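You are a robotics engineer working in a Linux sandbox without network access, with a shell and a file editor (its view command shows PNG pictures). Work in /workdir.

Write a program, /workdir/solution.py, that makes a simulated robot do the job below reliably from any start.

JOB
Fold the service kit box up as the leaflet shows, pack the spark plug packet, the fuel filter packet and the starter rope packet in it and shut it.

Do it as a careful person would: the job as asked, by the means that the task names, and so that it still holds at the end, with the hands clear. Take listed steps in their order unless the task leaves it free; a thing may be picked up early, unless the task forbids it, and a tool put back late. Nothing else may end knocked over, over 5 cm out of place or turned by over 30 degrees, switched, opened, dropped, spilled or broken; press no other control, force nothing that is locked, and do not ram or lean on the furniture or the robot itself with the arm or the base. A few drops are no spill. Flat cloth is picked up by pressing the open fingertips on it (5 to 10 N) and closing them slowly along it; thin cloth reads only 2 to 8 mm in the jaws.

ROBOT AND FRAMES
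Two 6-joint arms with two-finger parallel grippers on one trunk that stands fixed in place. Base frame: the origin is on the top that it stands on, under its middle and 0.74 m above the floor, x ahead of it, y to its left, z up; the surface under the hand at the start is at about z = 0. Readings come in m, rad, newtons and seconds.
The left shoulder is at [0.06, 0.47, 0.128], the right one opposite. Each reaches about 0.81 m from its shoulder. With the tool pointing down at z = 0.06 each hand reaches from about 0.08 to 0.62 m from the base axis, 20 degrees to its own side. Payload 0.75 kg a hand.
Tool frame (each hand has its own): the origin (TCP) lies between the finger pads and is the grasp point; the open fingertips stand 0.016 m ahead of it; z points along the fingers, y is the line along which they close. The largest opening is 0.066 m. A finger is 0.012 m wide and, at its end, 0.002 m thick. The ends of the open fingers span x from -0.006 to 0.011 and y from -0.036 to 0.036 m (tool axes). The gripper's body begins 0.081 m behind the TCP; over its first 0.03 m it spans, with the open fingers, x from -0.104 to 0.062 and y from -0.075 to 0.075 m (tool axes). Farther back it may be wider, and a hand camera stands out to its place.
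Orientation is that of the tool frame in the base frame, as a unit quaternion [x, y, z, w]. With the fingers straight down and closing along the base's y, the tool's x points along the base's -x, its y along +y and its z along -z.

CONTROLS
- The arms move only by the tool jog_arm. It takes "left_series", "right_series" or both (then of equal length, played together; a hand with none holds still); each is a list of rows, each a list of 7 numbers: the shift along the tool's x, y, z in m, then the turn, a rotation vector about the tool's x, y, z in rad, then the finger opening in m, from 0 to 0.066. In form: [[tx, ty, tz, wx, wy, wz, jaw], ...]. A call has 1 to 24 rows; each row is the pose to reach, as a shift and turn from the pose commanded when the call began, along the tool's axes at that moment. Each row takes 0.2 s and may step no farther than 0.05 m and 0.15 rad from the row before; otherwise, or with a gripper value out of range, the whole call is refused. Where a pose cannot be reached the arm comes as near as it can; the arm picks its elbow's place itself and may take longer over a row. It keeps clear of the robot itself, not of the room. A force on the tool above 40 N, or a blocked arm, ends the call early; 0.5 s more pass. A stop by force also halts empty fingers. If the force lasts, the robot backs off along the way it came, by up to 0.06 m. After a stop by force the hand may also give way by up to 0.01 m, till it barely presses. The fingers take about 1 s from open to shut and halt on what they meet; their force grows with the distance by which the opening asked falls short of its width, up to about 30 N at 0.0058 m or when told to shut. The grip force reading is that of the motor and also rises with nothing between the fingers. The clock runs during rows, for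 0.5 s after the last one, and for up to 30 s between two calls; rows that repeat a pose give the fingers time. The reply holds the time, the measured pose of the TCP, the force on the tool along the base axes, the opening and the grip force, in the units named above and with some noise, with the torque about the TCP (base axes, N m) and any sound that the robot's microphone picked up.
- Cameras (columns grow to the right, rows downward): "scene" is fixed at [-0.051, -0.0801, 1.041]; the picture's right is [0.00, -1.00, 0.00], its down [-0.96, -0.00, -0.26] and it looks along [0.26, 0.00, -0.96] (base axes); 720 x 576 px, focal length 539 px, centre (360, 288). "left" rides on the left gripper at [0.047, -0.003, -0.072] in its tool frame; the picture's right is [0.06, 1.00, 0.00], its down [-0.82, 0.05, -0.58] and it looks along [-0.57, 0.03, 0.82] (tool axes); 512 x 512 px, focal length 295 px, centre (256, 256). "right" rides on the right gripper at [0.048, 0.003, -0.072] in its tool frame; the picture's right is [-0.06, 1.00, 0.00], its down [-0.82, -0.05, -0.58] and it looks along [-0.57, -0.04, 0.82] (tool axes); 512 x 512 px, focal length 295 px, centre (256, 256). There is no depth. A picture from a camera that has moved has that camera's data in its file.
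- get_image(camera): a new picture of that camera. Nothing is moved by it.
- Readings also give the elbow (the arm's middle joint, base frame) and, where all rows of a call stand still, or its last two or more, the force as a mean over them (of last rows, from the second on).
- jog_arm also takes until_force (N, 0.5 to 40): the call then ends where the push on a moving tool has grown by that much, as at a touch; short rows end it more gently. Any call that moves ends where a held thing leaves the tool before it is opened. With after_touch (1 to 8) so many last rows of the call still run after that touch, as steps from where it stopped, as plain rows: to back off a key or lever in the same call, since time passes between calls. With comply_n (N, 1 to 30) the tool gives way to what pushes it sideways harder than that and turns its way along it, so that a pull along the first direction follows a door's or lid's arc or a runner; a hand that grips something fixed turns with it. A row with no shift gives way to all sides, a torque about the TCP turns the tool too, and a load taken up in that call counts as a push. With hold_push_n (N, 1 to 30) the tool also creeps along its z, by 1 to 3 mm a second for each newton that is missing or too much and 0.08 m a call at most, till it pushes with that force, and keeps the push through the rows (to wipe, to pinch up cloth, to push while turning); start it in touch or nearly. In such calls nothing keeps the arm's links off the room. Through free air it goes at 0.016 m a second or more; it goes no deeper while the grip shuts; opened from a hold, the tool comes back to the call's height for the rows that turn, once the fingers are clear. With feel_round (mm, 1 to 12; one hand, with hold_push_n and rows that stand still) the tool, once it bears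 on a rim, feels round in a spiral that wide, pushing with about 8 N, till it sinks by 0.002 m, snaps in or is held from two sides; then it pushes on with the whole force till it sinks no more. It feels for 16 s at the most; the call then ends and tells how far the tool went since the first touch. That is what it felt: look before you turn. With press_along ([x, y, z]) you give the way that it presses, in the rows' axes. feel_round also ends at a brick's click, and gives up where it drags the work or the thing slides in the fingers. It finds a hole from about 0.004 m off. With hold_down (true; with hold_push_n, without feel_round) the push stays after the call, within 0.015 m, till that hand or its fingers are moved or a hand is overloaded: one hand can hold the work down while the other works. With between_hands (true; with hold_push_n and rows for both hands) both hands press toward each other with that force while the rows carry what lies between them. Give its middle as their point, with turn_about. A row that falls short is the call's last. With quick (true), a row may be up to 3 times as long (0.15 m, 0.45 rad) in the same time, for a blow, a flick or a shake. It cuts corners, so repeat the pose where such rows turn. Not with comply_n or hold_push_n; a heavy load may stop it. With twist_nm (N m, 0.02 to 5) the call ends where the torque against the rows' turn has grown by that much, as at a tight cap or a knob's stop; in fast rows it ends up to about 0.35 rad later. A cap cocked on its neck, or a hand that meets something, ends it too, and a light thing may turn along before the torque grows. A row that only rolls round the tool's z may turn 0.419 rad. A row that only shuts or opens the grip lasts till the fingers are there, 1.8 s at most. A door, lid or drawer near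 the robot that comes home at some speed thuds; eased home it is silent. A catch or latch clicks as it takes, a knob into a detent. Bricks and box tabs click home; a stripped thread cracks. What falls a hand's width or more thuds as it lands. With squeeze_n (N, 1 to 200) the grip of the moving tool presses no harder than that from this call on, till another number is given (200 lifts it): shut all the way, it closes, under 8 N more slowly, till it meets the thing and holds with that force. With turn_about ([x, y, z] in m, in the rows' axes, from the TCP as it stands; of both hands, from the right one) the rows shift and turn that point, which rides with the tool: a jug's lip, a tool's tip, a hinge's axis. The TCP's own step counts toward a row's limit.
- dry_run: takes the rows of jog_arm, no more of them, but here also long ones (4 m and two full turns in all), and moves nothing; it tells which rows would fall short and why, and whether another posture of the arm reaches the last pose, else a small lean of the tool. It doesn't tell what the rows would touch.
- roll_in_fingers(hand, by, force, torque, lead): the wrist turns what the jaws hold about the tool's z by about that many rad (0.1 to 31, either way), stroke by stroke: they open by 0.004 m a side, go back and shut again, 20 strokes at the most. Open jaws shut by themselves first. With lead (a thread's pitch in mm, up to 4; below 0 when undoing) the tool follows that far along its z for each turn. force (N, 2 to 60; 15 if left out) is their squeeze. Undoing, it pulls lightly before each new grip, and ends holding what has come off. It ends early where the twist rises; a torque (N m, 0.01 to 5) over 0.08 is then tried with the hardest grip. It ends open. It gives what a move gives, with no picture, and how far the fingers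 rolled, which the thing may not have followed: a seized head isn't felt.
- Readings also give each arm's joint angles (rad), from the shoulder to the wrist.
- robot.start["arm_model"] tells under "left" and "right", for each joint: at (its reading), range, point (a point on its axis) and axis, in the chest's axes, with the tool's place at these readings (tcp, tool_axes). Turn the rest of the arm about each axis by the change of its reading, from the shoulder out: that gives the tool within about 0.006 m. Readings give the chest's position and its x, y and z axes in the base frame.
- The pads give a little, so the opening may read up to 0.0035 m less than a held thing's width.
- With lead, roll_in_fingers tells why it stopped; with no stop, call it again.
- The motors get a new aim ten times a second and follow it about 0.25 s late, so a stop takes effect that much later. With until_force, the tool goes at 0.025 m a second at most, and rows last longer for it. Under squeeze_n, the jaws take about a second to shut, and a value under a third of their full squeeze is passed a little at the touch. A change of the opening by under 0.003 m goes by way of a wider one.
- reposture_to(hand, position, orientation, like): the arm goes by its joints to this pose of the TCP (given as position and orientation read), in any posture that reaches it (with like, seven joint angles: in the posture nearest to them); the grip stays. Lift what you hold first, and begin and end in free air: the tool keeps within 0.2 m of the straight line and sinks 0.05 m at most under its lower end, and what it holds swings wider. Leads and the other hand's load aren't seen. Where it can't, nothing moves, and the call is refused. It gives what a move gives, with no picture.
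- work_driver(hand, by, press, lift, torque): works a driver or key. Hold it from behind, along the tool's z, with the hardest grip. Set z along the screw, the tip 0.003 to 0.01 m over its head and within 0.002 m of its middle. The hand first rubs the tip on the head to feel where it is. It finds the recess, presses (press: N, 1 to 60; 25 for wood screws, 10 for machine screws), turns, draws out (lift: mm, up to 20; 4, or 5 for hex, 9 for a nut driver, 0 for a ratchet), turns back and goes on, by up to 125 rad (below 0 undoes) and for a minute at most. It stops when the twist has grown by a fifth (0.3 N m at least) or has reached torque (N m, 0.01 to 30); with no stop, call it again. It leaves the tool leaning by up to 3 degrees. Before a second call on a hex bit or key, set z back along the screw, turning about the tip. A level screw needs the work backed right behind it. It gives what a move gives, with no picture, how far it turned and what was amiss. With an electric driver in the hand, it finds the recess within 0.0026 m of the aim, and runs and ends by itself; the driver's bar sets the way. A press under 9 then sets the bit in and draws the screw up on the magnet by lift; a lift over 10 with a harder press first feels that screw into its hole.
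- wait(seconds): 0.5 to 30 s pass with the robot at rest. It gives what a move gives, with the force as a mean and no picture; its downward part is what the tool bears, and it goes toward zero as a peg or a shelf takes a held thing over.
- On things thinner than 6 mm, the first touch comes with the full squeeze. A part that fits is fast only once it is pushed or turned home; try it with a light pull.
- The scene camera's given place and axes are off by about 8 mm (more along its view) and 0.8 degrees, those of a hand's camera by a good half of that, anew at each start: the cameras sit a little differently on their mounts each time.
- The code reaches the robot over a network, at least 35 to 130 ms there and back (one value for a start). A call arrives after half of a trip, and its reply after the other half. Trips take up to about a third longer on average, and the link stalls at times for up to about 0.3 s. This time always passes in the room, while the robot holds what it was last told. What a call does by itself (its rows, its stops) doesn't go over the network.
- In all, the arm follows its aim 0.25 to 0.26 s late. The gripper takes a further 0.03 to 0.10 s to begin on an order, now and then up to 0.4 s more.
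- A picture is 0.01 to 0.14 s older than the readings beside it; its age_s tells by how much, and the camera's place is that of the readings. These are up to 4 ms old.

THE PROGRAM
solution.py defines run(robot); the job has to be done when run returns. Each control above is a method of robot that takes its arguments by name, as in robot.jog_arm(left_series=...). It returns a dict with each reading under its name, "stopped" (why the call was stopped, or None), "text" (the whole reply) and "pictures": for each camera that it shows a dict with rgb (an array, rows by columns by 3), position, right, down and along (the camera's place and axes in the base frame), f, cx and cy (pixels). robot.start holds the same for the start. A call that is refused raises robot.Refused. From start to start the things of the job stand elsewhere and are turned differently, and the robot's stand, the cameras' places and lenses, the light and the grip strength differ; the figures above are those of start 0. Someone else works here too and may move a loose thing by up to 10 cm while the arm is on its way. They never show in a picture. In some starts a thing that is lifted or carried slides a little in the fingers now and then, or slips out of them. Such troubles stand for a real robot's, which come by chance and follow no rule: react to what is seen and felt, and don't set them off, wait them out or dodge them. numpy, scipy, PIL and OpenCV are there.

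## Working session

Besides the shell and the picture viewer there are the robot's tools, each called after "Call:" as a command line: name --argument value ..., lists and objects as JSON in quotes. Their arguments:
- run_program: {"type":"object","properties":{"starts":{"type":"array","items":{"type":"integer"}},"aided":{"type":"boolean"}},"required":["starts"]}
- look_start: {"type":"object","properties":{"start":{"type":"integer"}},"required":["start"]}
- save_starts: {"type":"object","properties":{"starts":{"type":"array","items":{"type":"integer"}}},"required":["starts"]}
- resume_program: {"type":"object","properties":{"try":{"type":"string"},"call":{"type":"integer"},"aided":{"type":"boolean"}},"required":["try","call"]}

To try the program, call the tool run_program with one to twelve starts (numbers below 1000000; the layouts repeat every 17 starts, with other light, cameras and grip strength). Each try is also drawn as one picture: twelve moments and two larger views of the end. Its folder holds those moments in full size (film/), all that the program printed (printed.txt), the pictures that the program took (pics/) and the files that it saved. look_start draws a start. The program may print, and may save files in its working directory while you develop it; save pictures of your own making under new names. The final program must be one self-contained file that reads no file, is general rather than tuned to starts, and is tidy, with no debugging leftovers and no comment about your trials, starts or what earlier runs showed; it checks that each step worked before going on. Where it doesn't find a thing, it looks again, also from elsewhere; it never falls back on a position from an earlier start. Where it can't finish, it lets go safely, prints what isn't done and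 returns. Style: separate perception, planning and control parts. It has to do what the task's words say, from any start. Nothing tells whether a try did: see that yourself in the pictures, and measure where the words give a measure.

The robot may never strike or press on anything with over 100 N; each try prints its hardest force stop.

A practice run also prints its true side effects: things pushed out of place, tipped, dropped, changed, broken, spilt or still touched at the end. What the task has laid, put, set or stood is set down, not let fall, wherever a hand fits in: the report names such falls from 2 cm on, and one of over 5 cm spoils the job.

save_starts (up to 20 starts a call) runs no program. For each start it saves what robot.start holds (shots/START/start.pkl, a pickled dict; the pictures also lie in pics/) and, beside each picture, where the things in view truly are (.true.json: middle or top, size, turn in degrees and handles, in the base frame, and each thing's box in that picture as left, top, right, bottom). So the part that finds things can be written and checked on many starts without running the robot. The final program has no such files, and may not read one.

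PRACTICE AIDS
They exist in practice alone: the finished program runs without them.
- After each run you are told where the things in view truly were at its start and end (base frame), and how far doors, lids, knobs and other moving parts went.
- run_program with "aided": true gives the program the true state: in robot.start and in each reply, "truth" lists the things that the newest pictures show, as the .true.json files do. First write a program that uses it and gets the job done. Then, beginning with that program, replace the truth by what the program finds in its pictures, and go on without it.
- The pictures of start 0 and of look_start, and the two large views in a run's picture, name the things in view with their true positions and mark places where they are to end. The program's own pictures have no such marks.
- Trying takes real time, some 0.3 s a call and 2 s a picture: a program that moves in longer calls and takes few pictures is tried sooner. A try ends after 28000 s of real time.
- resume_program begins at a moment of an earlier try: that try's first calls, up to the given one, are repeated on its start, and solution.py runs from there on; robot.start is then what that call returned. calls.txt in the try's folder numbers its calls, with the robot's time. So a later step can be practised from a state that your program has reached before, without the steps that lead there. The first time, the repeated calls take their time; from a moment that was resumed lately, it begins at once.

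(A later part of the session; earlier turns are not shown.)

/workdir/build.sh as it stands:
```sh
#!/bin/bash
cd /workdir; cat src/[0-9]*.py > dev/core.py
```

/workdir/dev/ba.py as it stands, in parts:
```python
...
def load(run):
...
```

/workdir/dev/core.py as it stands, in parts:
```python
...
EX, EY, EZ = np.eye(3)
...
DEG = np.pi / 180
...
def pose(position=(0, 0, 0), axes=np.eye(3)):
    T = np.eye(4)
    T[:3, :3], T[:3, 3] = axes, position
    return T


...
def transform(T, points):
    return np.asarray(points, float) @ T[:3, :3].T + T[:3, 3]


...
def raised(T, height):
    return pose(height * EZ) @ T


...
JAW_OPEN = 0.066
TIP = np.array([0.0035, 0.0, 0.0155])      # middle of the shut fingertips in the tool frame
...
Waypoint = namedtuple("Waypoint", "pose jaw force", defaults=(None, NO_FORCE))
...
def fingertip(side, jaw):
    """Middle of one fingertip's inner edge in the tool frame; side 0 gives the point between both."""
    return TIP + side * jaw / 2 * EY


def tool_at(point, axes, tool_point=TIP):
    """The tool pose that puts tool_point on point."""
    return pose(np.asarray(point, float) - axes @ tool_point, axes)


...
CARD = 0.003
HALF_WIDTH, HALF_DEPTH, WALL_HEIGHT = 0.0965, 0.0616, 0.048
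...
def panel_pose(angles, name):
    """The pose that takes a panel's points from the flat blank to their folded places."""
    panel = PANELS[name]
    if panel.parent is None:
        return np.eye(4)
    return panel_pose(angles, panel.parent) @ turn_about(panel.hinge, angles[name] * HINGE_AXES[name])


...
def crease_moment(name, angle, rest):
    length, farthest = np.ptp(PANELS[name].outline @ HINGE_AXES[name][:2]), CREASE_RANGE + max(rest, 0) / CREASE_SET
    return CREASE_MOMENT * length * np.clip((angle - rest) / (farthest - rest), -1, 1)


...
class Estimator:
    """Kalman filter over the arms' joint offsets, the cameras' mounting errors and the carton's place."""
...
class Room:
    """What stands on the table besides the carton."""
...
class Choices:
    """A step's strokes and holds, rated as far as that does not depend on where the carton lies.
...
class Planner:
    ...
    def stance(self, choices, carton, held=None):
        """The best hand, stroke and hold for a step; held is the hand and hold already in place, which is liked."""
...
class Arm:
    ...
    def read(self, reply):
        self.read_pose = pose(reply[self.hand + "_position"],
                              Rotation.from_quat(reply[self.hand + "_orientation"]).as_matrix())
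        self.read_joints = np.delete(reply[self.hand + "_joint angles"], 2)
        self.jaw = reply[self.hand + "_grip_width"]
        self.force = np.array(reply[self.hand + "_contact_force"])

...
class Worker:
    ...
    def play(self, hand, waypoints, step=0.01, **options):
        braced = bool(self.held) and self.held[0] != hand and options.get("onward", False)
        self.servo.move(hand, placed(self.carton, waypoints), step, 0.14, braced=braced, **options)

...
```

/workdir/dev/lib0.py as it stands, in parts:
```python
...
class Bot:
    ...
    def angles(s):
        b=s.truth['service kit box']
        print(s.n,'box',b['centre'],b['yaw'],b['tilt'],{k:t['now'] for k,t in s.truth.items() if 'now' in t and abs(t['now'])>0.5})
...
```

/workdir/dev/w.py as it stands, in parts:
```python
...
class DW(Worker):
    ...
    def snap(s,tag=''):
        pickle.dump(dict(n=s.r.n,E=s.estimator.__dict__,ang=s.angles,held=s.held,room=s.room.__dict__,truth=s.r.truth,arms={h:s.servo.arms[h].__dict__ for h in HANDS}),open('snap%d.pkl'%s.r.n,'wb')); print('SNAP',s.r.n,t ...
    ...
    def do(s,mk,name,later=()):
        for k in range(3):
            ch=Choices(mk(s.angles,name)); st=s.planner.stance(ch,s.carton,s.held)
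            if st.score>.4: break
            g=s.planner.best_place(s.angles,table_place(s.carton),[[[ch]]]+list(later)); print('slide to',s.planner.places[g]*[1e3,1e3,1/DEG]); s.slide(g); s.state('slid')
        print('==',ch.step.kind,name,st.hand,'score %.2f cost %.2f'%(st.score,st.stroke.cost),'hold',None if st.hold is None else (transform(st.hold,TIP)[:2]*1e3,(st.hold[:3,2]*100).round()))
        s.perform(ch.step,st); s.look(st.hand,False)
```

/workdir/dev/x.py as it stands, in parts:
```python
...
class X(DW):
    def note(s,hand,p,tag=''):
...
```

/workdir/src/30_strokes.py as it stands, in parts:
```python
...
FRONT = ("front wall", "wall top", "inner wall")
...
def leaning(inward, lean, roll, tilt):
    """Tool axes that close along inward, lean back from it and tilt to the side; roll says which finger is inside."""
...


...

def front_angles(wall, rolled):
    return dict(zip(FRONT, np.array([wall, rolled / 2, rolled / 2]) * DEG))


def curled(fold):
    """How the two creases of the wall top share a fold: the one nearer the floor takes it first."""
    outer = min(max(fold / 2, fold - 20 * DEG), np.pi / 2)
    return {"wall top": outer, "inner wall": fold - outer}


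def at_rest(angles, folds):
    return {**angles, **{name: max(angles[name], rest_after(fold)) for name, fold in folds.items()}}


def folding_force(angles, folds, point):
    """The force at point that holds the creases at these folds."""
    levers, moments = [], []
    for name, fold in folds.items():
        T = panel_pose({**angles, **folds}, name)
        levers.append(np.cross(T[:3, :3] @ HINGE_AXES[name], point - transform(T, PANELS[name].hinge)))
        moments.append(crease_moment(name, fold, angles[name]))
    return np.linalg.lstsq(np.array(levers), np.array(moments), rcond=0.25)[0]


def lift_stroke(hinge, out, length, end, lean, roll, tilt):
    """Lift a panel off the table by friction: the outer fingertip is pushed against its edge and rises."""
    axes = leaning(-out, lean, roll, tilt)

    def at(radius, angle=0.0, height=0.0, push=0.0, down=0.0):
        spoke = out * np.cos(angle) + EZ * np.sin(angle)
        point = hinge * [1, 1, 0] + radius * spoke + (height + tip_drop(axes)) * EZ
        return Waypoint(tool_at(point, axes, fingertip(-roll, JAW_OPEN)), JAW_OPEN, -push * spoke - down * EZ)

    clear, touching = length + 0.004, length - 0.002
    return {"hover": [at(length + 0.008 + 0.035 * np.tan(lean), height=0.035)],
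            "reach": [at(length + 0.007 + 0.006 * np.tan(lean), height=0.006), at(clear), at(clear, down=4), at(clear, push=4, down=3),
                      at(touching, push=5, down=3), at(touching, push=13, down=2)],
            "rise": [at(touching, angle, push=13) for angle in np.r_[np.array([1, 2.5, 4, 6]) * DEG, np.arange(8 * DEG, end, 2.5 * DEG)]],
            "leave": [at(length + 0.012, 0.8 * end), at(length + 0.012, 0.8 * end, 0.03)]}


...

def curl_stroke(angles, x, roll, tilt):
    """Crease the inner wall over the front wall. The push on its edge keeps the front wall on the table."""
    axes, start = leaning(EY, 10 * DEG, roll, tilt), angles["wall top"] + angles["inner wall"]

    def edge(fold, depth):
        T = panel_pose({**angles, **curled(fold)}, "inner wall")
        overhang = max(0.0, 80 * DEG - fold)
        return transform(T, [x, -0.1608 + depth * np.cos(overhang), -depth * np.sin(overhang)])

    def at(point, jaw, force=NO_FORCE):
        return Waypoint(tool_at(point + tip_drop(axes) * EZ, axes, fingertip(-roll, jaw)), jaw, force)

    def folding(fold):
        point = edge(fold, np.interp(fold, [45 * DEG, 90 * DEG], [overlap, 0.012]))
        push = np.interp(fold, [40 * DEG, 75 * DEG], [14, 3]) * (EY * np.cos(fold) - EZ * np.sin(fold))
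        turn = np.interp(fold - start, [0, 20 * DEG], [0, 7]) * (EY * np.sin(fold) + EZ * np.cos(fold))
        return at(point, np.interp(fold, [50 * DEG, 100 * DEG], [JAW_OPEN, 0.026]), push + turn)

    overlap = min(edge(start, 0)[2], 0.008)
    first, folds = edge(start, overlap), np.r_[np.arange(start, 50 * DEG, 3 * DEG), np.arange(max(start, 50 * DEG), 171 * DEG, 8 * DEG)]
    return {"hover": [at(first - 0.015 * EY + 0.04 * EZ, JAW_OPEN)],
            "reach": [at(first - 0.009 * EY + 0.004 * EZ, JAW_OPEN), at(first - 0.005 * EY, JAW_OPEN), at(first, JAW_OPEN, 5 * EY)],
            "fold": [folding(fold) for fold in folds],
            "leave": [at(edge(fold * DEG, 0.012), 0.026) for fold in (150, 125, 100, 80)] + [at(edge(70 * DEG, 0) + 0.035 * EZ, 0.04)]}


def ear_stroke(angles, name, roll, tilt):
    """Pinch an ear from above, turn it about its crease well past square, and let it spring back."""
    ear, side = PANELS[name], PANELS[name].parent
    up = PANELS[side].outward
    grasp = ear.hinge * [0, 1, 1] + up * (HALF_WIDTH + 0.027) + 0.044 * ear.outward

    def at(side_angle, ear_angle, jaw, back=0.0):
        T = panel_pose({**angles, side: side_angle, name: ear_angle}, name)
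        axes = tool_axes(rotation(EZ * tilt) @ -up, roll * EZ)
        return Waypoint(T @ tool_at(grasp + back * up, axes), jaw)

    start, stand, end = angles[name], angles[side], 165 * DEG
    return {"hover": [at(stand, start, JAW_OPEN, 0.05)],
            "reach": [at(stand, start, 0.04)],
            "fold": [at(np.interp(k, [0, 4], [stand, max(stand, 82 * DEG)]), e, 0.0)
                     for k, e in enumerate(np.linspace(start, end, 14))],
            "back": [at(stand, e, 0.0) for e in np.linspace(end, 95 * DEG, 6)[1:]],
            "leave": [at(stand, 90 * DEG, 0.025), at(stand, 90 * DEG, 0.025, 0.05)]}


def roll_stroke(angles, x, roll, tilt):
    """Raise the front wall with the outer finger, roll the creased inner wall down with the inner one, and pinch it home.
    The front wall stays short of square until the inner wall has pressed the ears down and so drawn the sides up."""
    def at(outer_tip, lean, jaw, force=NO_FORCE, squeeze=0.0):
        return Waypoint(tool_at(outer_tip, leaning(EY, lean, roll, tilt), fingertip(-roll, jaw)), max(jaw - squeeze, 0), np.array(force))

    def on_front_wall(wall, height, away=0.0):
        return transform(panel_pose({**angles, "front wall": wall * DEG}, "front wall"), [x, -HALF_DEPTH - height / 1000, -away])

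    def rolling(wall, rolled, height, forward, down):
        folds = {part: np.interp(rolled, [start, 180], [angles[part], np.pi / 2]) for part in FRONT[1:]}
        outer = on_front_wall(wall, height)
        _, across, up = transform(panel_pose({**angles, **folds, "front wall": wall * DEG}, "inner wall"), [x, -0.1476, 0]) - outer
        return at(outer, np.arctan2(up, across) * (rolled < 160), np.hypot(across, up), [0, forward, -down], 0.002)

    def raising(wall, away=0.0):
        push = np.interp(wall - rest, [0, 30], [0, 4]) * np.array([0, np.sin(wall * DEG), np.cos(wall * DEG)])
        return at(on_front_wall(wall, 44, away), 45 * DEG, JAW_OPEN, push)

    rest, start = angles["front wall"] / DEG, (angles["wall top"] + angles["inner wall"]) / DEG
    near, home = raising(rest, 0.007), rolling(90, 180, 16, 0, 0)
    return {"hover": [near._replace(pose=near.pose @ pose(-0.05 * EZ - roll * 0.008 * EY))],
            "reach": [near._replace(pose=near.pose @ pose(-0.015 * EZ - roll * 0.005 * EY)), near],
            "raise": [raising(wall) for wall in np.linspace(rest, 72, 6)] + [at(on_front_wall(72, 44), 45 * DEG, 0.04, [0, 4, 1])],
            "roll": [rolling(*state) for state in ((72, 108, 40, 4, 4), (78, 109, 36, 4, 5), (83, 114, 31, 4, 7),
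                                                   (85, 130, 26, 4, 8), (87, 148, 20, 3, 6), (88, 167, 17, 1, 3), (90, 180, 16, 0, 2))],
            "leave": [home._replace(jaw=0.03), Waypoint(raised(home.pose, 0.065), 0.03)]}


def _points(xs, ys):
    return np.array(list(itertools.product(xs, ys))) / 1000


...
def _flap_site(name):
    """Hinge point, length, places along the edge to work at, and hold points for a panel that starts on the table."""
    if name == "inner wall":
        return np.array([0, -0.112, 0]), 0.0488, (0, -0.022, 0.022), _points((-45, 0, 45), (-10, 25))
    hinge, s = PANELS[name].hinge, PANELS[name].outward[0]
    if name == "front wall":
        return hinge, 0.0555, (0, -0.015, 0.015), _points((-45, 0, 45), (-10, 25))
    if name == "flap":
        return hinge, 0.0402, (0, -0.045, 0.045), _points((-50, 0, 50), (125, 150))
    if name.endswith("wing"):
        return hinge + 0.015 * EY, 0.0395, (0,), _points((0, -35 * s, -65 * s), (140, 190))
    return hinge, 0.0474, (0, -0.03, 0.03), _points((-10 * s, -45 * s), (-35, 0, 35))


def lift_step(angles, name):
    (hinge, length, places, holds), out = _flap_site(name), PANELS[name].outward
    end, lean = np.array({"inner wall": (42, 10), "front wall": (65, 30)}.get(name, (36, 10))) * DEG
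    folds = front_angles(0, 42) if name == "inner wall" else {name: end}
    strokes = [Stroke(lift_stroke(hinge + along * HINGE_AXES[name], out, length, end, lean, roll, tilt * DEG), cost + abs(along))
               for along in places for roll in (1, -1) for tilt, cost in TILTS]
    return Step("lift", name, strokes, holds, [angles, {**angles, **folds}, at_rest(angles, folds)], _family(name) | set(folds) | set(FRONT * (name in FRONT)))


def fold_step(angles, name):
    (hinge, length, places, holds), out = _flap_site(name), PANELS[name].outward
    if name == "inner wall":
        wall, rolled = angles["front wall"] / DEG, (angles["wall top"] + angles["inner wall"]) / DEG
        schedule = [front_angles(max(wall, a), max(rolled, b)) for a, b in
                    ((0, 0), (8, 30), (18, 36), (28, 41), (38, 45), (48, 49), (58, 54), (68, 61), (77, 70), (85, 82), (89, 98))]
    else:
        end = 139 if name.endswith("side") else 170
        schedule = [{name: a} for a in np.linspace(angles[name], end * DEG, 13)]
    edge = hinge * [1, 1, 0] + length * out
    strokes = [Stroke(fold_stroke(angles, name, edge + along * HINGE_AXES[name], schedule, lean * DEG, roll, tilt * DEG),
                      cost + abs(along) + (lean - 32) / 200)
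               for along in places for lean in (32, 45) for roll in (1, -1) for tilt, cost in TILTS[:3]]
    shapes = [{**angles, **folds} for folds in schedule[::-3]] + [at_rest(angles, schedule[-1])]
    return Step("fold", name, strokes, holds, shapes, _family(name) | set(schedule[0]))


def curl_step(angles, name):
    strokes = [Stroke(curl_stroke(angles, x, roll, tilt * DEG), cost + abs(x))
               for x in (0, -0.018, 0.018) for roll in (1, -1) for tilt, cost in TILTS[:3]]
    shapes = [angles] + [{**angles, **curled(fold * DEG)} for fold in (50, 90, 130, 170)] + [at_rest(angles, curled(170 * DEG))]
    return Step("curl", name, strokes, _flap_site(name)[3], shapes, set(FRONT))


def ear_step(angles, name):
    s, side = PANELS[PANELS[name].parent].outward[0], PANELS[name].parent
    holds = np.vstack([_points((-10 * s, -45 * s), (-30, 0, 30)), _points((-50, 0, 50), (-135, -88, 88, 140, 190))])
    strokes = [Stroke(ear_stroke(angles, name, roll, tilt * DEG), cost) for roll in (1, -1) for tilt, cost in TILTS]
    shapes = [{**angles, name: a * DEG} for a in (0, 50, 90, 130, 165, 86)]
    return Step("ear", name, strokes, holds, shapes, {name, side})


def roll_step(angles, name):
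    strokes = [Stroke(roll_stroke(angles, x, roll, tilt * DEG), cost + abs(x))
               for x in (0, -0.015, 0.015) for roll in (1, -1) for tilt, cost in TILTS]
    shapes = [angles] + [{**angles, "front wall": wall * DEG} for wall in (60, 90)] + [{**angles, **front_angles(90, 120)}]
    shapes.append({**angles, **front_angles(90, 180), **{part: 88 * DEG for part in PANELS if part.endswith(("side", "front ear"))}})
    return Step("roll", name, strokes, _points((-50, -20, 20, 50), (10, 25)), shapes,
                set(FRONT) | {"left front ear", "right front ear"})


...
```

Call:
resume_program --try "040_start4" --call 252 --aided true

```text
start 4: the program crashed; ended at 517 s after 13 calls; force stops 1, the hardest at 53 N; side effects: kit box is still touched; kit box front is still touched; kit box inner is still touched; picture: runs/042_start4/film.png
truly, at the start (base frame, m): service kit box middle [0.214, -0.144, 0.002], turned -38.0 degrees; spark plug packet middle [0.087, 0.098, 0.01], turned 172.0 degrees; service kit box inside top [0.215, -0.143, 0.003], turned -38.0 degrees; fuel filter packet middle [0.237, 0.162, 0.01], turned 120.0 degrees; starter rope packet middle [0.677, 0.152, 0.009], turned 20.0 degrees; service kit box right back ear middle [0.36, -0.153, 0.002], turned to 0.0 degrees (shut 90.0, open 0.0); service kit box right side middle [0.308, -0.219, 0.002], turned to 0.0 degrees (shut 90.0, open 0.0); box leaflet middle [0.549, -0.132, 0.133], turned -105.0 degrees; service kit box right lid wing middle [0.404, -0.081, 0.002], turned to 0.0 degrees (shut 90.0, open 0.0); service kit box lid flap middle [0.363, 0.044, 0.002], turned to 0.0 degrees (shut 90.0, open 0.0); service kit box right front ear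 middle [0.253, -0.287, 0.002], turned to -0.0 degrees (shut 90.0, open 0.0); service kit box back wall middle [0.267, -0.077, 0.002], turned to -0.0 degrees (shut 90.0, open 0.0); service kit box left lid wing middle [0.232, 0.055, 0.002], turned to 0.0 degrees (shut 90.0, open 0.0); service kit box lid middle [0.316, -0.015, 0.002], turned to -0.0 degrees (shut 90.0, open 0.0); service kit box front wall middle [0.16, -0.211, 0.002], turned to -0.0 degrees (shut 90.0, open 0.0); service kit box wall top middle [0.144, -0.232, 0.002], turned to -0.0 degrees (shut 90.0, open 0.0)
truly, at the end (base frame, m): service kit box middle [0.143, -0.127, 0.002], turned -68.0 degrees; spark plug packet middle [0.087, 0.098, 0.01], turned 172.0 degrees; service kit box inside top [0.144, -0.126, 0.003], turned -68.0 degrees; fuel filter packet middle [0.237, 0.162, 0.01], turned 120.0 degrees; starter rope packet middle [0.677, 0.152, 0.009], turned 20.0 degrees; service kit box inner wall middle [0.109, -0.141, 0.056], turned to 77.3 degrees (shut 90.0, open 0.0); service kit box wall top middle [0.087, -0.15, 0.052], turned to 10.1 degrees (shut 90.0, open 0.0); service kit box front wall middle [0.086, -0.15, 0.025], turned to 90.9 degrees (shut 90.0, open 0.0); service kit box left side middle [0.104, -0.032, 0.025], turned to 76.5 degrees (shut 90.0, open 0.0); service kit box left back ear middle [0.172, -0.032, 0.03], turned to 78.9 degrees (shut 90.0, open 0.0); service kit box left front ear middle [0.069, -0.076, 0.031], turned to 109.8 degrees (shut 90.0, open 0.0); service kit box back wall middle [0.222, -0.094, 0.002], turned to 0.1 degrees (shut 90.0, open 0.0); service kit box right side middle [0.181, -0.221, 0.025], turned to 76.3 degrees (shut 90.0, open 0.0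); service kit box right back ear middle [0.228, -0.174, 0.031], turned to 83.8 degrees (shut 90.0, open 0.0); service kit box lid middle [0.296, -0.064, 0.002], turned to -0.1 degrees (shut 90.0, open 0.0); service kit box left lid wing middle [0.257, 0.038, 0.002], turned to 0.3 degrees (shut 90.0, open 0.0)
truly, parts that move: service kit box right back ear turns from 90 (shut) to 0 (open) degrees: 0 at the start, 0 to 83.8 on the way, 83.8 at the end; service kit box right side turns from 90 (shut) to 0 (open) degrees: 0 at the start, 0 to 76.3 on the way, 76.3 at the end; service kit box right lid wing turns from 90 (shut) to 0 (open) degrees: 0 at the start, 0 to 0 on the way, 0 at the end; service kit box lid flap turns from 90 (shut) to 0 (open) degrees: 0 at the start, 0 to 0 on the way, 0 at the end; service kit box right front ear turns from 90 (shut) to 0 (open) degrees: -0 at the start, -0 to 120 on the way, 109.7 at the end; service kit box back wall turns from 90 (shut) to 0 (open) degrees: -0 at the start, -0 to 0.2 on the way, 0.1 at the end; service kit box left lid wing turns from 90 (shut) to 0 (open) degrees: 0 at the start, 0 to 0.3 on the way, 0.3 at the end; service kit box lid turns from 90 (shut) to 0 (open) degrees: -0 at the start, -0.1 to -0 on the way, -0.1 at the end
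7 LFE=84 LS=70 LBE=79
258   err [-0.7  2.   1.4] f [-2.  1.  1.] |F|6 w 40.0 hold [0. 1. 0.] |F|24 box [0.142, -0.127, 0.002] -68.0 0 RBE=84 RS=69 RFE=85 FW=75 WT=10 IW=69 LFE=84 LS=70 LBE=79
260   err [0.1 9.3 8.1] f [ -3.  -3. -12.] |F|9 w 35.2 hold [0. 1. 0.] |F|24 box [0.142, -0.127, 0.001] -68.0 0 RBE=84 RS=71 RFE=106 FW=87 WT=10 IW=71 LFE=105 LS=72 LBE=79
262   err [0.2 9.7 6.9] f [ -3.  -2. -18.] |F|22 w 36.7 hold [0. 1. 0.] |F|23 box [0.142, -0.127, 0.001] -68.0 0 RBE=84 RS=74 RFE=116 FW=94 WT=10 IW=72 LFE=114 LS=74 LBE=79
264   err [-0.1  7.3  9.7] f [ -6.   3. -28.] |F|34 w 37.0 hold [ 0.  1. -0.] |F|23 box [0.142, -0.127, 0.001] -68.0 0 RBE=84 RS=76 RFE=120 FW=96 WT=12 IW=72 LFE=118 LS=76 LBE=79
   [265] STOP stopped in row 2 (right hand): the force on the tool passed its limit at 53 N (the readings are from after the stop); the commanded pose is now the measured one
Traceback (most recent call last):
  File "solution.py", line 14, in run
    d.do(roll_step,'inner wall'); d.snap()
    ~~~~^^^^^^^^^^^^^^^^^^^^^^^^
  File "/workdir/dev/w.py", line 44, in do
    s.perform(ch.step,st); s.look(st.hand,False)
    ~~~~~~~~~^^^^^^^^^^^^
  File "/workdir/dev/core.py", line 1462, in perform
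    getattr(self, "_" + step.kind)(hand, legs)
    ~~~~~~~~~~~~~~~~~~~~~~~~~~~~~~^^^^^^^^^^^^
  File "solution.py", line 9, in _roll
    s.play(hand,[p],0.004,onward=True); s.note(hand,p)
    ~~~~~~^^^^^^^^^^^^^^^^^^^^^^^^^^^^
  File "/workdir/dev/core.py", line 1424, in play
    self.servo.move(hand, placed(self.carton, waypoints), step, 0.14, braced=braced, **options)
    ~~~~~~~~~~~~~~~^^^^^^^^^^^^^^^^^^^^^^^^^^^^^^^^^^^^^^^^^^^^^^^^^^^^^^^^^^^^^^^^^^^^^^^^^^^^
  File "/workdir/dev/core.py", line 1363, in move
    self.follow(paths, free, onward, **options)
    ~~~~~~~~~~~^^^^^^^^^^^^^^^^^^^^^^^^^^^^^^^^
  File "/workdir/dev/core.py", line 1336, in follow
    self._play(targets, options)
    ~~~~~~~~~~^^^^^^^^^^^^^^^^^^
  File "/workdir/dev/core.py", line 1329, in _play
    raise Trouble("the arm stopped: %s" % (self.reply["stopped"] or "a pose was out of reach"))
core.Trouble: the arm stopped: stopped in row 2 (right hand): the force on the tool passed its limit at 53 N (the readings are from after the stop); the commanded pose is now the measured one
```

```bash
cd /workdir
python3 - <<'EOF'
p='/workdir/src/30_strokes.py'; s=open(p).read()
s=s.replace('''end = 139 if name.endswith("side") else 170''','''end = 165 if name.endswith("side") else 170''')
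s=s.replace('''        moments.append(crease_moment(name, fold, angles[name]))
''','''        ears = np.interp(fold, [132 * DEG, 150 * DEG], [0, 0.2]) * name.endswith("side")      # they bear on the floor
        moments.append(crease_moment(name, fold, angles[name]) + ears)
''')
open(p,'w').write(s)
EOF
./build.sh; cat runs/035_start4/printed.txt | grep -v err | cut -c1-200 | head -30; cat > solution.py <<'EOF'
import sys; sys.path.insert(0,'/workdir/dev')
from x import *
class Y(X):
    def _fold(s,hand,legs):
        s.play(hand, legs["reach"]); L=legs['fold']
        for a,b in ((0,10),(10,11),(11,12),(12,13)):
            s.play(hand,L[a:b],0.006,onward=True); s.note(hand,L[a:b][-1])
        s.play(hand,legs['leave'],onward=True)
def run(robot):
    d=Y(robot,('035_start4',63))
    first=[n for n in ('left side','right side') if d.angles[n]>.1][0]; second=({'left side','right side'}-{first}).pop()
    d.do(fold_step,first); d.snap()
    d.do(lift_step,second); d.do(fold_step,second); d.snap()
EOF
```

```text
== lift left side right score 0.88 cost 0.03 hold (array([10., 35.]), array([ 31., -53., -79.]))
63 look box [0.223, -0.194, 0.002] -9.0 0 LS=10
SNAP 63 
== fold left side right score 0.97 cost 0.03 hold (array([10., 35.]), array([ 31., -53., -79.]))
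70 look box [0.222, -0.194, 0.001] -9.0 0 LFE=-5 LS=74 LBE=-5
SNAP 70 
== lift right side right score 0.91 cost 0.00 hold (array([-10.,  35.]), array([ -0., -62., -79.]))
   refit None
88 look box [0.218, -0.191, 0.001] -10.0 0 RS=13 LFE=-5 LS=74 LBE=-5
SNAP 88 
== fold right side right score 0.58 cost 0.03 hold (array([-10.,  35.]), array([ -0., -62., -79.]))
96 look box [0.218, -0.19, 0.001] -10.0 0 RS=73 LFE=-5 LS=74 LBE=-5
SNAP 96 
== ear left front ear right score 0.67 cost 0.00 hold (array([-50., 140.]), array([   0.,    0., -100.]))
115 look box [0.218, -0.189, 0.002] -10.0 0 LFE=84 LS=72 LBE=-5
SNAP 115 
== ear right front ear right score 1.10 cost 0.00 hold (array([-50., 140.]), array([   0.,    0., -100.]))
125 look box [0.218, -0.189, 0.002] -10.0 0 RS=72 RFE=84 LS=72 LBE=-5
SNAP 125 
== ear left back ear right score 0.90 cost 0.10 hold (array([  0., 190.]), array([   0.,    0., -100.]))
   [139] right hand out of reach, approached as far as the arm can row 3 (row 3: joint 6 at its end (1 is at the shoulder); short by 0.003 m and 0.052 rad)
Traceback (most recent call last):
  File "solution.py", line 6, in run
    d.do(mk,n); d.snap()
    ~~~~^^^^^^
  File "/workdir/dev/w.py", line 44, in do
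```

Call:
resume_program --try "035_start4" --call 63 --aided true

```text
start 4: the program ran to its end; ended at 180 s after 45 calls; force stops 0; side effects: kit box is still touched; picture: runs/043_start4/film.png
truly, at the start (base frame, m): service kit box middle [0.214, -0.144, 0.002], turned -38.0 degrees; spark plug packet middle [0.087, 0.098, 0.01], turned 172.0 degrees; service kit box inside top [0.215, -0.143, 0.003], turned -38.0 degrees; fuel filter packet middle [0.237, 0.162, 0.01], turned 120.0 degrees; starter rope packet middle [0.677, 0.152, 0.009], turned 20.0 degrees; service kit box right back ear middle [0.36, -0.153, 0.002], turned to 0.0 degrees (shut 90.0, open 0.0); service kit box right side middle [0.308, -0.219, 0.002], turned to 0.0 degrees (shut 90.0, open 0.0); box leaflet middle [0.549, -0.132, 0.133], turned -105.0 degrees; service kit box right lid wing middle [0.404, -0.081, 0.002], turned to 0.0 degrees (shut 90.0, open 0.0); service kit box lid flap middle [0.363, 0.044, 0.002], turned to 0.0 degrees (shut 90.0, open 0.0); service kit box right front ear middle [0.253, -0.287, 0.002], turned to -0.0 degrees (shut 90.0, open 0.0); service kit box back wall middle [0.267, -0.077, 0.002], turned to -0.0 degrees (shut 90.0, open 0.0); service kit box left lid wing middle [0.232, 0.055, 0.002], turned to 0.0 degrees (shut 90.0, open 0.0); service kit box lid middle [0.316, -0.015, 0.002], turned to -0.0 degrees (shut 90.0, open 0.0); service kit box front wall middle [0.16, -0.211, 0.002], turned to -0.0 degrees (shut 90.0, open 0.0); service kit box wall top middle [0.144, -0.232, 0.002], turned to -0.0 degrees (shut 90.0, open 0.0)
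truly, at the end (base frame, m): service kit box middle [0.219, -0.191, 0.002], turned -10.0 degrees; spark plug packet middle [0.087, 0.098, 0.01], turned 172.0 degrees; service kit box inside top [0.22, -0.19, 0.003], turned -10.0 degrees; fuel filter packet middle [0.237, 0.162, 0.01], turned 120.0 degrees; starter rope packet middle [0.677, 0.152, 0.009], turned 20.0 degrees; service kit box back wall middle [0.234, -0.107, 0.002], turned to 0.3 degrees (shut 90.0, open 0.0); service kit box left side middle [0.122, -0.174, 0.025], turned to 85.5 degrees (shut 90.0, open 0.0); service kit box left back ear middle [0.12, -0.094, 0.023], turned to -38.2 degrees (shut 90.0, open 0.0); service kit box right side middle [0.317, -0.208, 0.025], turned to 83.4 degrees (shut 90.0, open 0.0); service kit box right back ear middle [0.346, -0.132, 0.023], turned to -34.9 degrees (shut 90.0, open 0.0); service kit box lid middle [0.248, -0.029, 0.002], turned to -0.1 degrees (shut 90.0, open 0.0); service kit box left lid wing middle [0.141, -0.007, 0.002], turned to 0.0 degrees (shut 90.0, open 0.0); service kit box front wall middle [0.205, -0.275, 0.002], turned to 0.0 degrees (shut 90.0, open 0.0); service kit box left front ear middle [0.091, -0.251, 0.024], turned to -38.1 degrees (shut 90.0, open 0.0); service kit box right front ear middle [0.319, -0.292, 0.023], turned to -34.8 degrees (shut 90.0, open 0.0); service kit box wall top middle [0.2, -0.302, 0.002], turned to -0.1 degrees (shut 90.0, open 0.0)
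truly, parts that move: service kit box right back ear turns from 90 (shut) to 0 (open) degrees: 0 at the start, -51.5 to 0.1 on the way, -34.9 at the end; service kit box right side turns from 90 (shut) to 0 (open) degrees: 0 at the start, 0 to 154 on the way, 83.4 at the end; service kit box right lid wing turns from 90 (shut) to 0 (open) degrees: 0 at the start, 0 to 0 on the way, 0 at the end; service kit box lid flap turns from 90 (shut) to 0 (open) degrees: 0 at the start, 0 to 0 on the way, 0 at the end; service kit box right front ear turns from 90 (shut) to 0 (open) degrees: -0 at the start, -51.6 to 0.2 on the way, -34.8 at the end; service kit box back wall turns from 90 (shut) to 0 (open) degrees: -0 at the start, -0 to 0.3 on the way, 0.3 at the end; service kit box left lid wing turns from 90 (shut) to 0 (open) degrees: 0 at the start, 0 to 0 on the way, 0 at the end; service kit box lid turns from 90 (shut) to 0 (open) degrees: -0 at the start, -0.2 to -0 on the way, -0.1 at the end
== fold left side right score 0.97 cost 0.03 hold (array([10., 35.]), array([ 31., -53., -79.]))
68   err [ 3.4 -1.1 -0.4] f [  6.   1. -12.] |F|9 w 29.5 hold [ 1.  1. -0.] |F|20 box [0.223, -0.194, 0.002] -9.0 0 LS=132
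70   err [ 1.4 -1.3  0.6] f [  8.   2. -15.] |F|20 w 29.3 hold [ 1.  1. -0.] |F|20 box [0.223, -0.194, 0.001] -9.0 0 LFE=-12 LS=141 LBE=-12
72   err [-0.6 -1.2  3. ] f [ 11.   3. -20.] |F|30 w 29.0 hold [ 1.  1. -0.] |F|21 box [0.223, -0.194, 0.001] -9.0 0 LFE=-35 LS=150 LBE=-35
74   err [-0.7 -1.1  3.1] f [ 10.   5. -24.] |F|32 w 28.6 hold [ 0.  1. -1.] |F|29 box [0.223, -0.193, 0.001] -9.0 0 LFE=-78 LS=161 LBE=-78
76 look box [0.223, -0.193, 0.001] -9.0 0 LFE=-38 LS=86 LBE=-38
SNAP 76 
== lift right side right score 0.91 cost 0.00 hold (array([-45.,  35.]), array([ -0., -62., -79.]))
90   err [-0.  -1.9 -0.2] f [-15.   1. -12.] |F|25 w 66.1 hold [-1.  3. -1.] |F|27 box [0.221, -0.192, 0.002] -9.0 0 LFE=-38 LS=86 LBE=-38
92   err [-17.7  -2.3  -5.5] f [-1. -0. -2.] |F|12 w 66.0 hold [-2.  3. -1.] |F|21 box [0.219, -0.193, 0.002] -10.0 0 RS=9 LFE=-38 LS=86 LBE=-38
94 look box [0.22, -0.192, 0.002] -10.0 0 RS=9 LFE=-38 LS=86 LBE=-38
== fold right side right score 0.49 cost 0.03 hold (array([-45.,  35.]), array([ -0., -62., -79.]))
100   err [-5.3  1.  -0.3] f [-3.  1. -6.] |F|16 w 30.2 hold [-2.  5. -1.] |F|25 box [0.219, -0.191, 0.001] -10.0 0 RS=131 LFE=-38 LS=86 LBE=-38
102   err [-1.8  0.7  2.3] f [-6. -1. -8.] |F|19 w 30.2 hold [-2.  5. -1.] |F|23 box [0.219, -0.191, 0.001] -10.0 0 RBE=-4 RS=137 RFE=-5 LFE=-38 LS=86 LBE=-38
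104   err [-0.2  1.   4.5] f [ -8.   1. -18.] |F|25 w 29.2 hold [-2.  4. -1.] |F|22 box [0.219, -0.191, 0.001] -10.0 0 RBE=-21 RS=145 RFE=-21 LFE=-38 LS=86 LBE=-38
106   err [0.5 0.9 7.1] f [ -6.   3. -22.] |F|26 w 28.4 hold [-2.  5. -1.] |F|18 box [0.219, -0.191, 0.001] -10.0 0 RBE=-52 RS=154 RFE=-52 LFE=-38 LS=86 LBE=-38
108 look box [0.219, -0.191, 0.002] -10.0 0 RBE=-35 RS=83 RFE=-35 LFE=-38 LS=86 LBE=-38
SNAP 108
```

```bash
cd /workdir
python3 - <<'EOF'
p='/workdir/src/30_strokes.py'; s=open(p).read()
# drop the curl
a=s.index('def curl_stroke('); b=s.index('def ear_stroke('); s=s[:a]+s[b:]
a=s.index('def curl_step('); b=s.index('def ear_step('); s=s[:a]+s[b:]
a=s.index('def curled('); b=s.index('def at_rest('); s=s[:a]+s[b:]
a=s.index('def front_angles('); b=s.index('def at_rest(')
s=s[:a]+'''def front_angles(wall, rolled):
    """Fold angles from those, in degrees, of the front wall and of the two creases above it together;
    of these two, the lower one takes the fold first."""
    lower = min(max(rolled / 2, rolled - 20), 90)
    return dict(zip(FRONT, np.array([wall, lower, rolled - lower]) * DEG))


'''+s[b:]
a=s.index('def roll_stroke('); b=s.index('def _points(')
s=s[:a]+'''def roll_stroke(angles, x, roll, tilt):
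    """Roll the inner wall over with the inner fingertip while the outer one backs the front wall, and pinch it home."""
    contact, backing = np.array([x, -0.1476, 0]), -HALF_DEPTH - CARD / 2

    def at(wall, rolled, lean, forward=0, down=0, away=0.0):
        T = panel_pose({**angles, **front_angles(wall, rolled)}, "inner wall")
        point = transform(T, contact - away * EZ)
        jaw = max(point[1] - backing, 0.04 * (rolled < 110)) / np.cos(lean * DEG)
        return Waypoint(tool_at(point, leaning(EY, lean * DEG, roll, tilt), fingertip(roll, jaw)), jaw - 0.002, np.array([0, forward, -down]))

    wall, rolled = angles["front wall"] / DEG, (angles["wall top"] + angles["inner wall"]) / DEG
    rising = [at(wall + t * (88 - wall), rolled + t * (max(rolled, 92) - rolled), 32, 4 * t, 5 * t) for t in np.linspace(0, 1, 7)]
    near, home = at(wall, rolled, 32, away=0.008), at(90, 180, 0)
    return {"hover": [Waypoint(pose([0, -0.02, 0.035]) @ near.pose, JAW_OPEN)],
            "reach": [near],
            "fold": rising,
            "roll": [at(*state) for state in ((88, 110, 22, 5, 8), (88, 125, 13, 4, 9), (88, 140, 6, 3, 8), (89, 155, 0, 2, 6),
                                              (89, 168, 0, 0, 4), (90, 180, 0, 0, 2))],
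            "leave": [home._replace(jaw=0.03), Waypoint(raised(home.pose, 0.065), 0.03)]}


'''+s[b:]
s=s.replace('''                    ((0, 0), (8, 30), (18, 36), (28, 41), (38, 45), (48, 49), (58, 54), (68, 61), (77, 70), (85, 82), (89, 98))]''',
'''                    [(0, 0)] + [(a, 22) for a in range(10, 91, 10)] + [(91, b) for b in (36, 50, 64, 78, 92, 104)]]''')
s=s.replace('''    if name == "front wall":
        return hinge, 0.0555, (0, -0.015, 0.015), _points((-45, 0, 45), (-10, 25))
''','')
s=s.replace('''    end, lean = np.array({"inner wall": (42, 10), "front wall": (65, 30)}.get(name, (36, 10))) * DEG
''','''    end = (42 if name == "inner wall" else 36) * DEG
''').replace("length, end, lean, roll, tilt * DEG), cost + abs(along))","length, end, roll, tilt * DEG), cost + abs(along))")
s=s.replace(" | set(FRONT * (name in FRONT))","")
s=s.replace('''def lift_stroke(hinge, out, length, end, lean, roll, tilt):''','''def lift_stroke(hinge, out, length, end, roll, tilt):''').replace("axes = leaning(-out, lean, roll, tilt)\n\n    def at(radius","axes = leaning(-out, 10 * DEG, roll, tilt)\n\n    def at(radius")
s=s.replace('''[at(length + 0.008 + 0.035 * np.tan(lean), height=0.035)]''','''[at(length + 0.012, height=0.035)]''').replace("at(length + 0.007 + 0.006 * np.tan(lean), height=0.006)","at(length + 0.008, height=0.006)")
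s=s.replace('''    shapes = [angles] + [{**angles, "front wall": wall * DEG} for wall in (60, 90)] + [{**angles, **front_angles(90, 120)}]''','''    shapes = [angles] + [{**angles, **front_angles(wall, rolled)} for wall, rolled in ((70, 75), (90, 90), (90, 130))]''')
s=s.replace('''end = 165 if name.endswith("side") else 170''','''end = 162 if name.endswith("side") else 170''')
open(p,'w').write(s)
EOF
./build.sh; sed -n 25,45p src/30_strokes.py; cat > solution.py <<'EOF'
import sys; sys.path.insert(0,'/workdir/dev')
from x import *
class Y(X):
    def _fold(s,hand,legs):
        s.snap('hover'); s.play(hand, legs["reach"]); L=legs['fold']
        for a,b in ((0,9),(9,11),(11,13),(13,16)):
            s.play(hand,L[a:b],0.006,onward=True); s.note(hand,L[a:b][-1])
        s.play(hand,legs['leave'],onward=True)
def run(robot):
    d=Y(robot,('043_start4',108))
    for n in ('left front','right front','left back','right back'): d.do(ear_step,n+' ear'); d.snap()
    d.do(lift_step,'inner wall'); d.snap(); d.do(fold_step,'inner wall'); d.snap()
EOF
```

```text
    return 0.005 * abs(axes[2, 0]) + 0.002 * abs(axes[2, 1])


def front_angles(wall, rolled):
    """Fold angles from those, in degrees, of the front wall and of the two creases above it together;
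    of these two, the lower one takes the fold first."""
    lower = min(max(rolled / 2, rolled - 20), 90)
    return dict(zip(FRONT, np.array([wall, lower, rolled - lower]) * DEG))


def at_rest(angles, folds):
    return {**angles, **{name: max(angles[name], rest_after(fold)) for name, fold in folds.items()}}


def folding_force(angles, folds, point):
    """The force at point that holds the creases at these folds."""
    levers, moments = [], []
    for name, fold in folds.items():
        T = panel_pose({**angles, **folds}, name)
        levers.append(np.cross(T[:3, :3] @ HINGE_AXES[name], point - transform(T, PANELS[name].hinge)))
        ears = np.interp(fold, [132 * DEG, 150 * DEG], [0, 0.2]) * name.endswith("side")      # they bear on the floor
```

Call:
resume_program --try "043_start4" --call 108 --aided true

```text
start 4: the program crashed; ended at 394 s after 97 calls; force stops 0; side effects: none; picture: runs/044_start4/film.png
truly, at the start (base frame, m): service kit box middle [0.214, -0.144, 0.002], turned -38.0 degrees; spark plug packet middle [0.087, 0.098, 0.01], turned 172.0 degrees; service kit box inside top [0.215, -0.143, 0.003], turned -38.0 degrees; fuel filter packet middle [0.237, 0.162, 0.01], turned 120.0 degrees; starter rope packet middle [0.677, 0.152, 0.009], turned 20.0 degrees; service kit box right back ear middle [0.36, -0.153, 0.002], turned to 0.0 degrees (shut 90.0, open 0.0); service kit box right side middle [0.308, -0.219, 0.002], turned to 0.0 degrees (shut 90.0, open 0.0); box leaflet middle [0.549, -0.132, 0.133], turned -105.0 degrees; service kit box right lid wing middle [0.404, -0.081, 0.002], turned to 0.0 degrees (shut 90.0, open 0.0); service kit box lid flap middle [0.363, 0.044, 0.002], turned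 to 0.0 degrees (shut 90.0, open 0.0); service kit box right front ear middle [0.253, -0.287, 0.002], turned to -0.0 degrees (shut 90.0, open 0.0); service kit box back wall middle [0.267, -0.077, 0.002], turned to -0.0 degrees (shut 90.0, open 0.0); service kit box left lid wing middle [0.232, 0.055, 0.002], turned to 0.0 degrees (shut 90.0, open 0.0); service kit box lid middle [0.316, -0.015, 0.002], turned to -0.0 degrees (shut 90.0, open 0.0); service kit box front wall middle [0.16, -0.211, 0.002], turned to -0.0 degrees (shut 90.0, open 0.0); service kit box wall top middle [0.144, -0.232, 0.002], turned to -0.0 degrees (shut 90.0, open 0.0)
truly, at the end (base frame, m): service kit box middle [0.141, -0.134, 0.002], turned -60.0 degrees; spark plug packet middle [0.087, 0.098, 0.01], turned 172.0 degrees; service kit box inside top [0.142, -0.133, 0.003], turned -60.0 degrees; fuel filter packet middle [0.237, 0.162, 0.01], turned 120.0 degrees; starter rope packet middle [0.677, 0.152, 0.009], turned 20.0 degrees; service kit box back wall middle [0.214, -0.091, 0.002], turned to -0.0 degrees (shut 90.0, open 0.0); service kit box left back ear middle [0.157, -0.04, 0.028], turned to 84.2 degrees (shut 90.0, open 0.0); service kit box inner wall middle [0.021, -0.203, 0.006], turned to 1.6 degrees (shut 90.0, open 0.0); service kit box wall top middle [0.043, -0.19, 0.002], turned to 6.3 degrees (shut 90.0, open 0.0); service kit box right back ear middle [0.232, -0.168, 0.03], turned to 82.3 degrees (shut 90.0, open 0.0); service kit box front wall middle [0.067, -0.177, 0.002], turned to 0.1 degrees (shut 90.0, open 0.0); service kit box left side middle [0.091, -0.048, 0.025], turned to 83.7 degrees (shut 90.0, open 0.0); service kit box left front ear middle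 [0.052, -0.104, 0.028], turned to 82.9 degrees (shut 90.0, open 0.0); service kit box right side middle [0.191, -0.221, 0.025], turned to 78.9 degrees (shut 90.0, open 0.0); service kit box right front ear middle [0.124, -0.227, 0.03], turned to 83.4 degrees (shut 90.0, open 0.0); service kit box lid middle [0.284, -0.051, 0.002], turned to 0.0 degrees (shut 90.0, open 0.0)
truly, parts that move: service kit box right back ear turns from 90 (shut) to 0 (open) degrees: 0 at the start, -51.5 to 153.4 on the way, 82.3 at the end; service kit box right side turns from 90 (shut) to 0 (open) degrees: 0 at the start, 0 to 154 on the way, 78.9 at the end; service kit box right lid wing turns from 90 (shut) to 0 (open) degrees: 0 at the start, 0 to 0.3 on the way, 0.3 at the end; service kit box lid flap turns from 90 (shut) to 0 (open) degrees: 0 at the start, 0 to 0.2 on the way, 0.2 at the end; service kit box right front ear turns from 90 (shut) to 0 (open) degrees: -0 at the start, -51.6 to 159.7 on the way, 83.4 at the end; service kit box back wall turns from 90 (shut) to 0 (open) degrees: -0 at the start, -4.5 to 0.3 on the way, -0 at the end; service kit box left lid wing turns from 90 (shut) to 0 (open) degrees: 0 at the start, 0 to 0.3 on the way, 0.3 at the end; service kit box lid turns from 90 (shut) to 0 (open) degrees: -0 at the start, -0.2 to 4.2 on the way, 0 at the end
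-93.]))
158   err [0.5 1.8 1.1] f [-0. -0. -3.] |F|16 w 3.8 hold [-1. -1. -0.] |F|22 box [0.261, -0.233, 0.005] 0.0 0 RBE=-35 BW=-4 lid=4 LFE=83 LS=80 LBE=159
161 look box [0.262, -0.233, 0.002] 0.0 0 RBE=-35 RS=81 LFE=83 LS=84 LBE=84
SNAP 161 
== ear right back ear right score 0.48 cost 0.10 hold (array([ 50., 190.]), array([ -0., -37., -93.]))
169   err [-3.3  3.7  1.8] f [ 2. -1. -3.] |F|11 w 5.3 hold [ 1.  3. -0.] |F|21 box [0.263, -0.233, 0.002] 0.0 0 RBE=153 RS=76 RFE=83 LBE=84
172 look box [0.263, -0.233, 0.002] 0.0 0 RBE=82 RS=80 RFE=83 BW=-1 LS=84 LBE=84
SNAP 172 
slide to [ 140. -140.  -60.]
188 slid box [0.14, -0.136, 0.002] -60.0 0 RBE=82 RS=79 RFE=83 LBE=84
== lift inner wall right score 0.92 cost 0.02 hold (array([ 0., 25.]), array([ 26., -26., -93.]))
200   err [-1.1 -1.2  1.3] f [-2. 17. -7.] |F|26 w 66.0 hold [ 1. -1.  0.] |F|23 box [0.14, -0.135, 0.002] -60.0 0 RBE=82 RS=79 RFE=83 LFE=83 LS=84 LBE=84
202   err [-1.6 -2.   0.5] f [ 2. 10. -2.] |F|15 w 65.9 hold [ 0.  0. -0.] |F|28 box [0.141, -0.134, 0.001] -60.0 0 RBE=82 RS=79 RFE=83 WT=22 IW=16 LFE=83 LS=84 LBE=84
204 look box [0.141, -0.134, 0.001] -60.0 0 RBE=82 RS=79 RFE=83 WT=6 IW=2 LFE=83 LS=84 LBE=84
SNAP 204 
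slide to [[[  60. -320. -180.]
  [  60. -320. -170.]
  [  60. -320. -160.]
  ...
  [ 420.  140.  150.]
  [ 420.  140.  160.]
  [ 420.  140.  170.]]]
Traceback (most recent call last):
  File "solution.py", line 12, in run
    d.do(lift_step,'inner wall'); d.snap(); d.do(fold_step,'inner wall'); d.snap()
                                            ~~~~^^^^^^^^^^^^^^^^^^^^^^^^
  File "/workdir/dev/w.py", line 42, in do
    g=s.planner.best_place(s.angles,table_place(s.carton),[[[ch]]]+list(later)); print('slide to',s.planner.places[g]*[1e3,1e3,1/DEG]); s.slide(g); s.state('slid')
                                                                                                                                        ~~~~~~~^^^
  File "/workdir/dev/core.py", line 1458, in slide
    route = self.planner.route(self.angles, here, goal)
  File "/workdir/dev/core.py", line 1059, in route
    while before[chain[-1]] < len(before):
          ^^^^^^^^^^^^^^^^^^^^^^^^^^^^^^^
ValueError: The truth value of an array with more than one element is ambiguous. Use a.any() or a.all()
```

```bash
cd /workdir; head -14 runs/044_start4/printed.txt | cut -c1-220; cat > /tmp/t.py <<'EOF'
import sys; sys.path.insert(0,'/workdir/dev')
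from h import *
st=pickle.load(open('/workdir/runs/044_start4/snap204.pkl','rb'))
E=Estimator(); E.__dict__.update(st['E']); R=Room(); R.__dict__.update(st['room']); P=Planner(R,E)
for f,n,a in ((fold_step,'inner wall',{}),(roll_step,'inner wall',front_angles(45,50))):
    ch=Choices(f({**st['ang'],**a},n)); print(ch.stroke_ratings, ch.pair_ratings.max(1), len(ch.holds)); s=P.stance(ch,E.carton,st['held']); print(s.score,s.hand)
    for p in ch.step.strokes[0].legs['fold']: print(transform(p.pose,TIP)*1e3,p.jaw*1e3,p.force)
EOF
python3 /tmp/t.py
```

```text
== ear left front ear right score 0.65 cost 0.00 hold (array([-50., 190.]), array([   0.,    0., -100.]))
123   err [ 2.8 -1.6 -0.4] f [-3. -1.  8.] |F|12 w 3.4 hold [ 1. -0.  0.] |F|21 box [0.22, -0.191, 0.003] -10.0 0 LFE=158 LS=81 LBE=-38
126 look box [0.22, -0.191, 0.002] -10.0 0 LFE=83 LS=85 LBE=-38
SNAP 126 
== ear right front ear right score 1.10 cost 0.00 hold (array([-50., 190.]), array([   0.,    0., -100.]))
133   err [-1.9 -0.4 -1.2] f [ 2. -1.  6.] |F|15 w 2.9 hold [2. 3. 0.] |F|21 box [0.22, -0.191, 0.002] -10.0 0 RBE=-35 RS=79 RFE=160 BW=-1 LBE=-38
136 look box [0.22, -0.191, 0.002] -10.0 0 RS=82 RFE=84 BW=-1 LBE=-38
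SNAP 136 
slide to [ 260. -240.    0.]
145 slid box [0.261, -0.233, 0.002] -1.0 0 RBE=-35 RS=81 RFE=84
== ear left back ear right score 0.94 cost 0.00 hold (array([ 50., 190.]), array([ -0., -37., -93.]))
158   err [0.5 1.8 1.1] f [-0. -0. -3.] |F|16 w 3.8 hold [-1. -1. -0.] |F|22 box [0.261, -0.233, 0.005] 0.0 0 RBE=-35 BW=-4 lid=4 LFE=83 LS=80 LBE=159
161 look box [0.262, -0.233, 0.002] 0.0 0 RBE=-35 RS=81 LFE=83 LS=84 LBE=84
SNAP 161 
[-0.6 -0.9 -1.1 -0.6 -1.1 -0.9 -1.2 -1.5 -1.2 -1.2 -1.2 -1.5 -0.6 -1.2 -1.1 -0.6 -1.  -0.9 -1.2 -1.8 -1.3 -1.1 -1.4 -1.9 -0.6 -0.9 -1.  -0.6 -1.1 -1.2 -1.1 -1.9 -1.6 -1.2 -1.3 -1.8] [1.2 1.3 1.3 1.2 1.3 1.3 1.4 1.5 1.5 1.4 1.5 1.5 1.7 2.2 1.2 1.7 2.2 1.2 1.9 2.3 1.6 1.9 2.3 1.6 1.7 1.2 2.2 1.7 1.2 2.2 1.9 1.6 2.3 1.9 1.6 2.3] 50
-1 None
[   0.  -126.7   20.5] 66.0 [0. 0. 0.]
[   0.  -119.7   43.1] 66.0 [0.  0.9 2.8]
[   0.  -112.6   58.5] 66.0 [0.  1.9 3.4]
[   0.  -103.4   72.1] 64.56 [0.  2.5 3. ]
[  0.  -95.1  81.9] 57.36000000000001 [0.  3.1 2.5]
[  0.  -85.9  89. ] 50.160000000000004 [0.  3.5 1.9]
[  0.  -75.4  93.9] 42.96 [0.  3.7 1.3]
[  0.  -63.9  96.3] 35.76 [0.  3.9 0.6]
[  0.  -51.3  96.6] 30.0 [ 0.   4.  -0.1]
[  0.  -36.1  95.7] 30.0 [ 0.   3.9 -0.8]
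[  0.  -26.4  91.3] 30.0 [ 0.   4.7 -1.7]
[  0.  -18.9  85.2] 30.0 [ 0.   5.1 -2.8]
[  0.  -12.8  77.3] 30.0 [  0.   -0.4 -10.5]
[ 0.  -8.9 68.2] 30.0 [ 0.  -0.4 -9.4]
[ 0.  -7.2 58.3] 30.0 [ 0.  -0.4 -9. ]
[ 0.  -7.8 49.8] 30.0 [ 0.  -0.5 -9. ]
[ 0.2  0.  -1.9 -1.4 -2.2  0.2 -1.9  0.  -2.2 -1.4  0.1  0.  -1.7 -1.5 -2.4  0.3 -1.9  0.1 -2.4 -1.3  0.3  0.1 -1.9 -1.3 -2.4  0.1 -1.7  0.  -2.4 -1.5] [0.5 1.8 1.5 2.4 2.1 0.5 1.5 1.8 2.1 2.4 0.8 1.1 2.2 1.8 2.7 1.1 0.9 2.3 1.6 2.8 1.1 2.3 0.9 2.8 1.6 0.8 2.2 1.1 2.7 1.8] 131
0.2246818728963427 right
[   0.  -115.4   61. ] 45.16713613448386 [ 0.  0. -0.]
[   0.  -101.5   63.8] 45.16713613448386 [ 0.   0.7 -0.8]
[  0.  -87.7  63.8] 45.16713613448386 [ 0.   1.3 -1.7]
[  0.  -74.6  61. ] 45.16713613448386 [ 0.   2.  -2.5]
[  0.  -62.8  55.9] 45.16713613448386 [ 0.   2.7 -3.3]
[  0.  -52.7  48.7] 45.16713613448386 [ 0.   3.3 -4.2]
[  0.  -44.8  39.9] 45.16713613448386 [ 0.  4. -5.]
```

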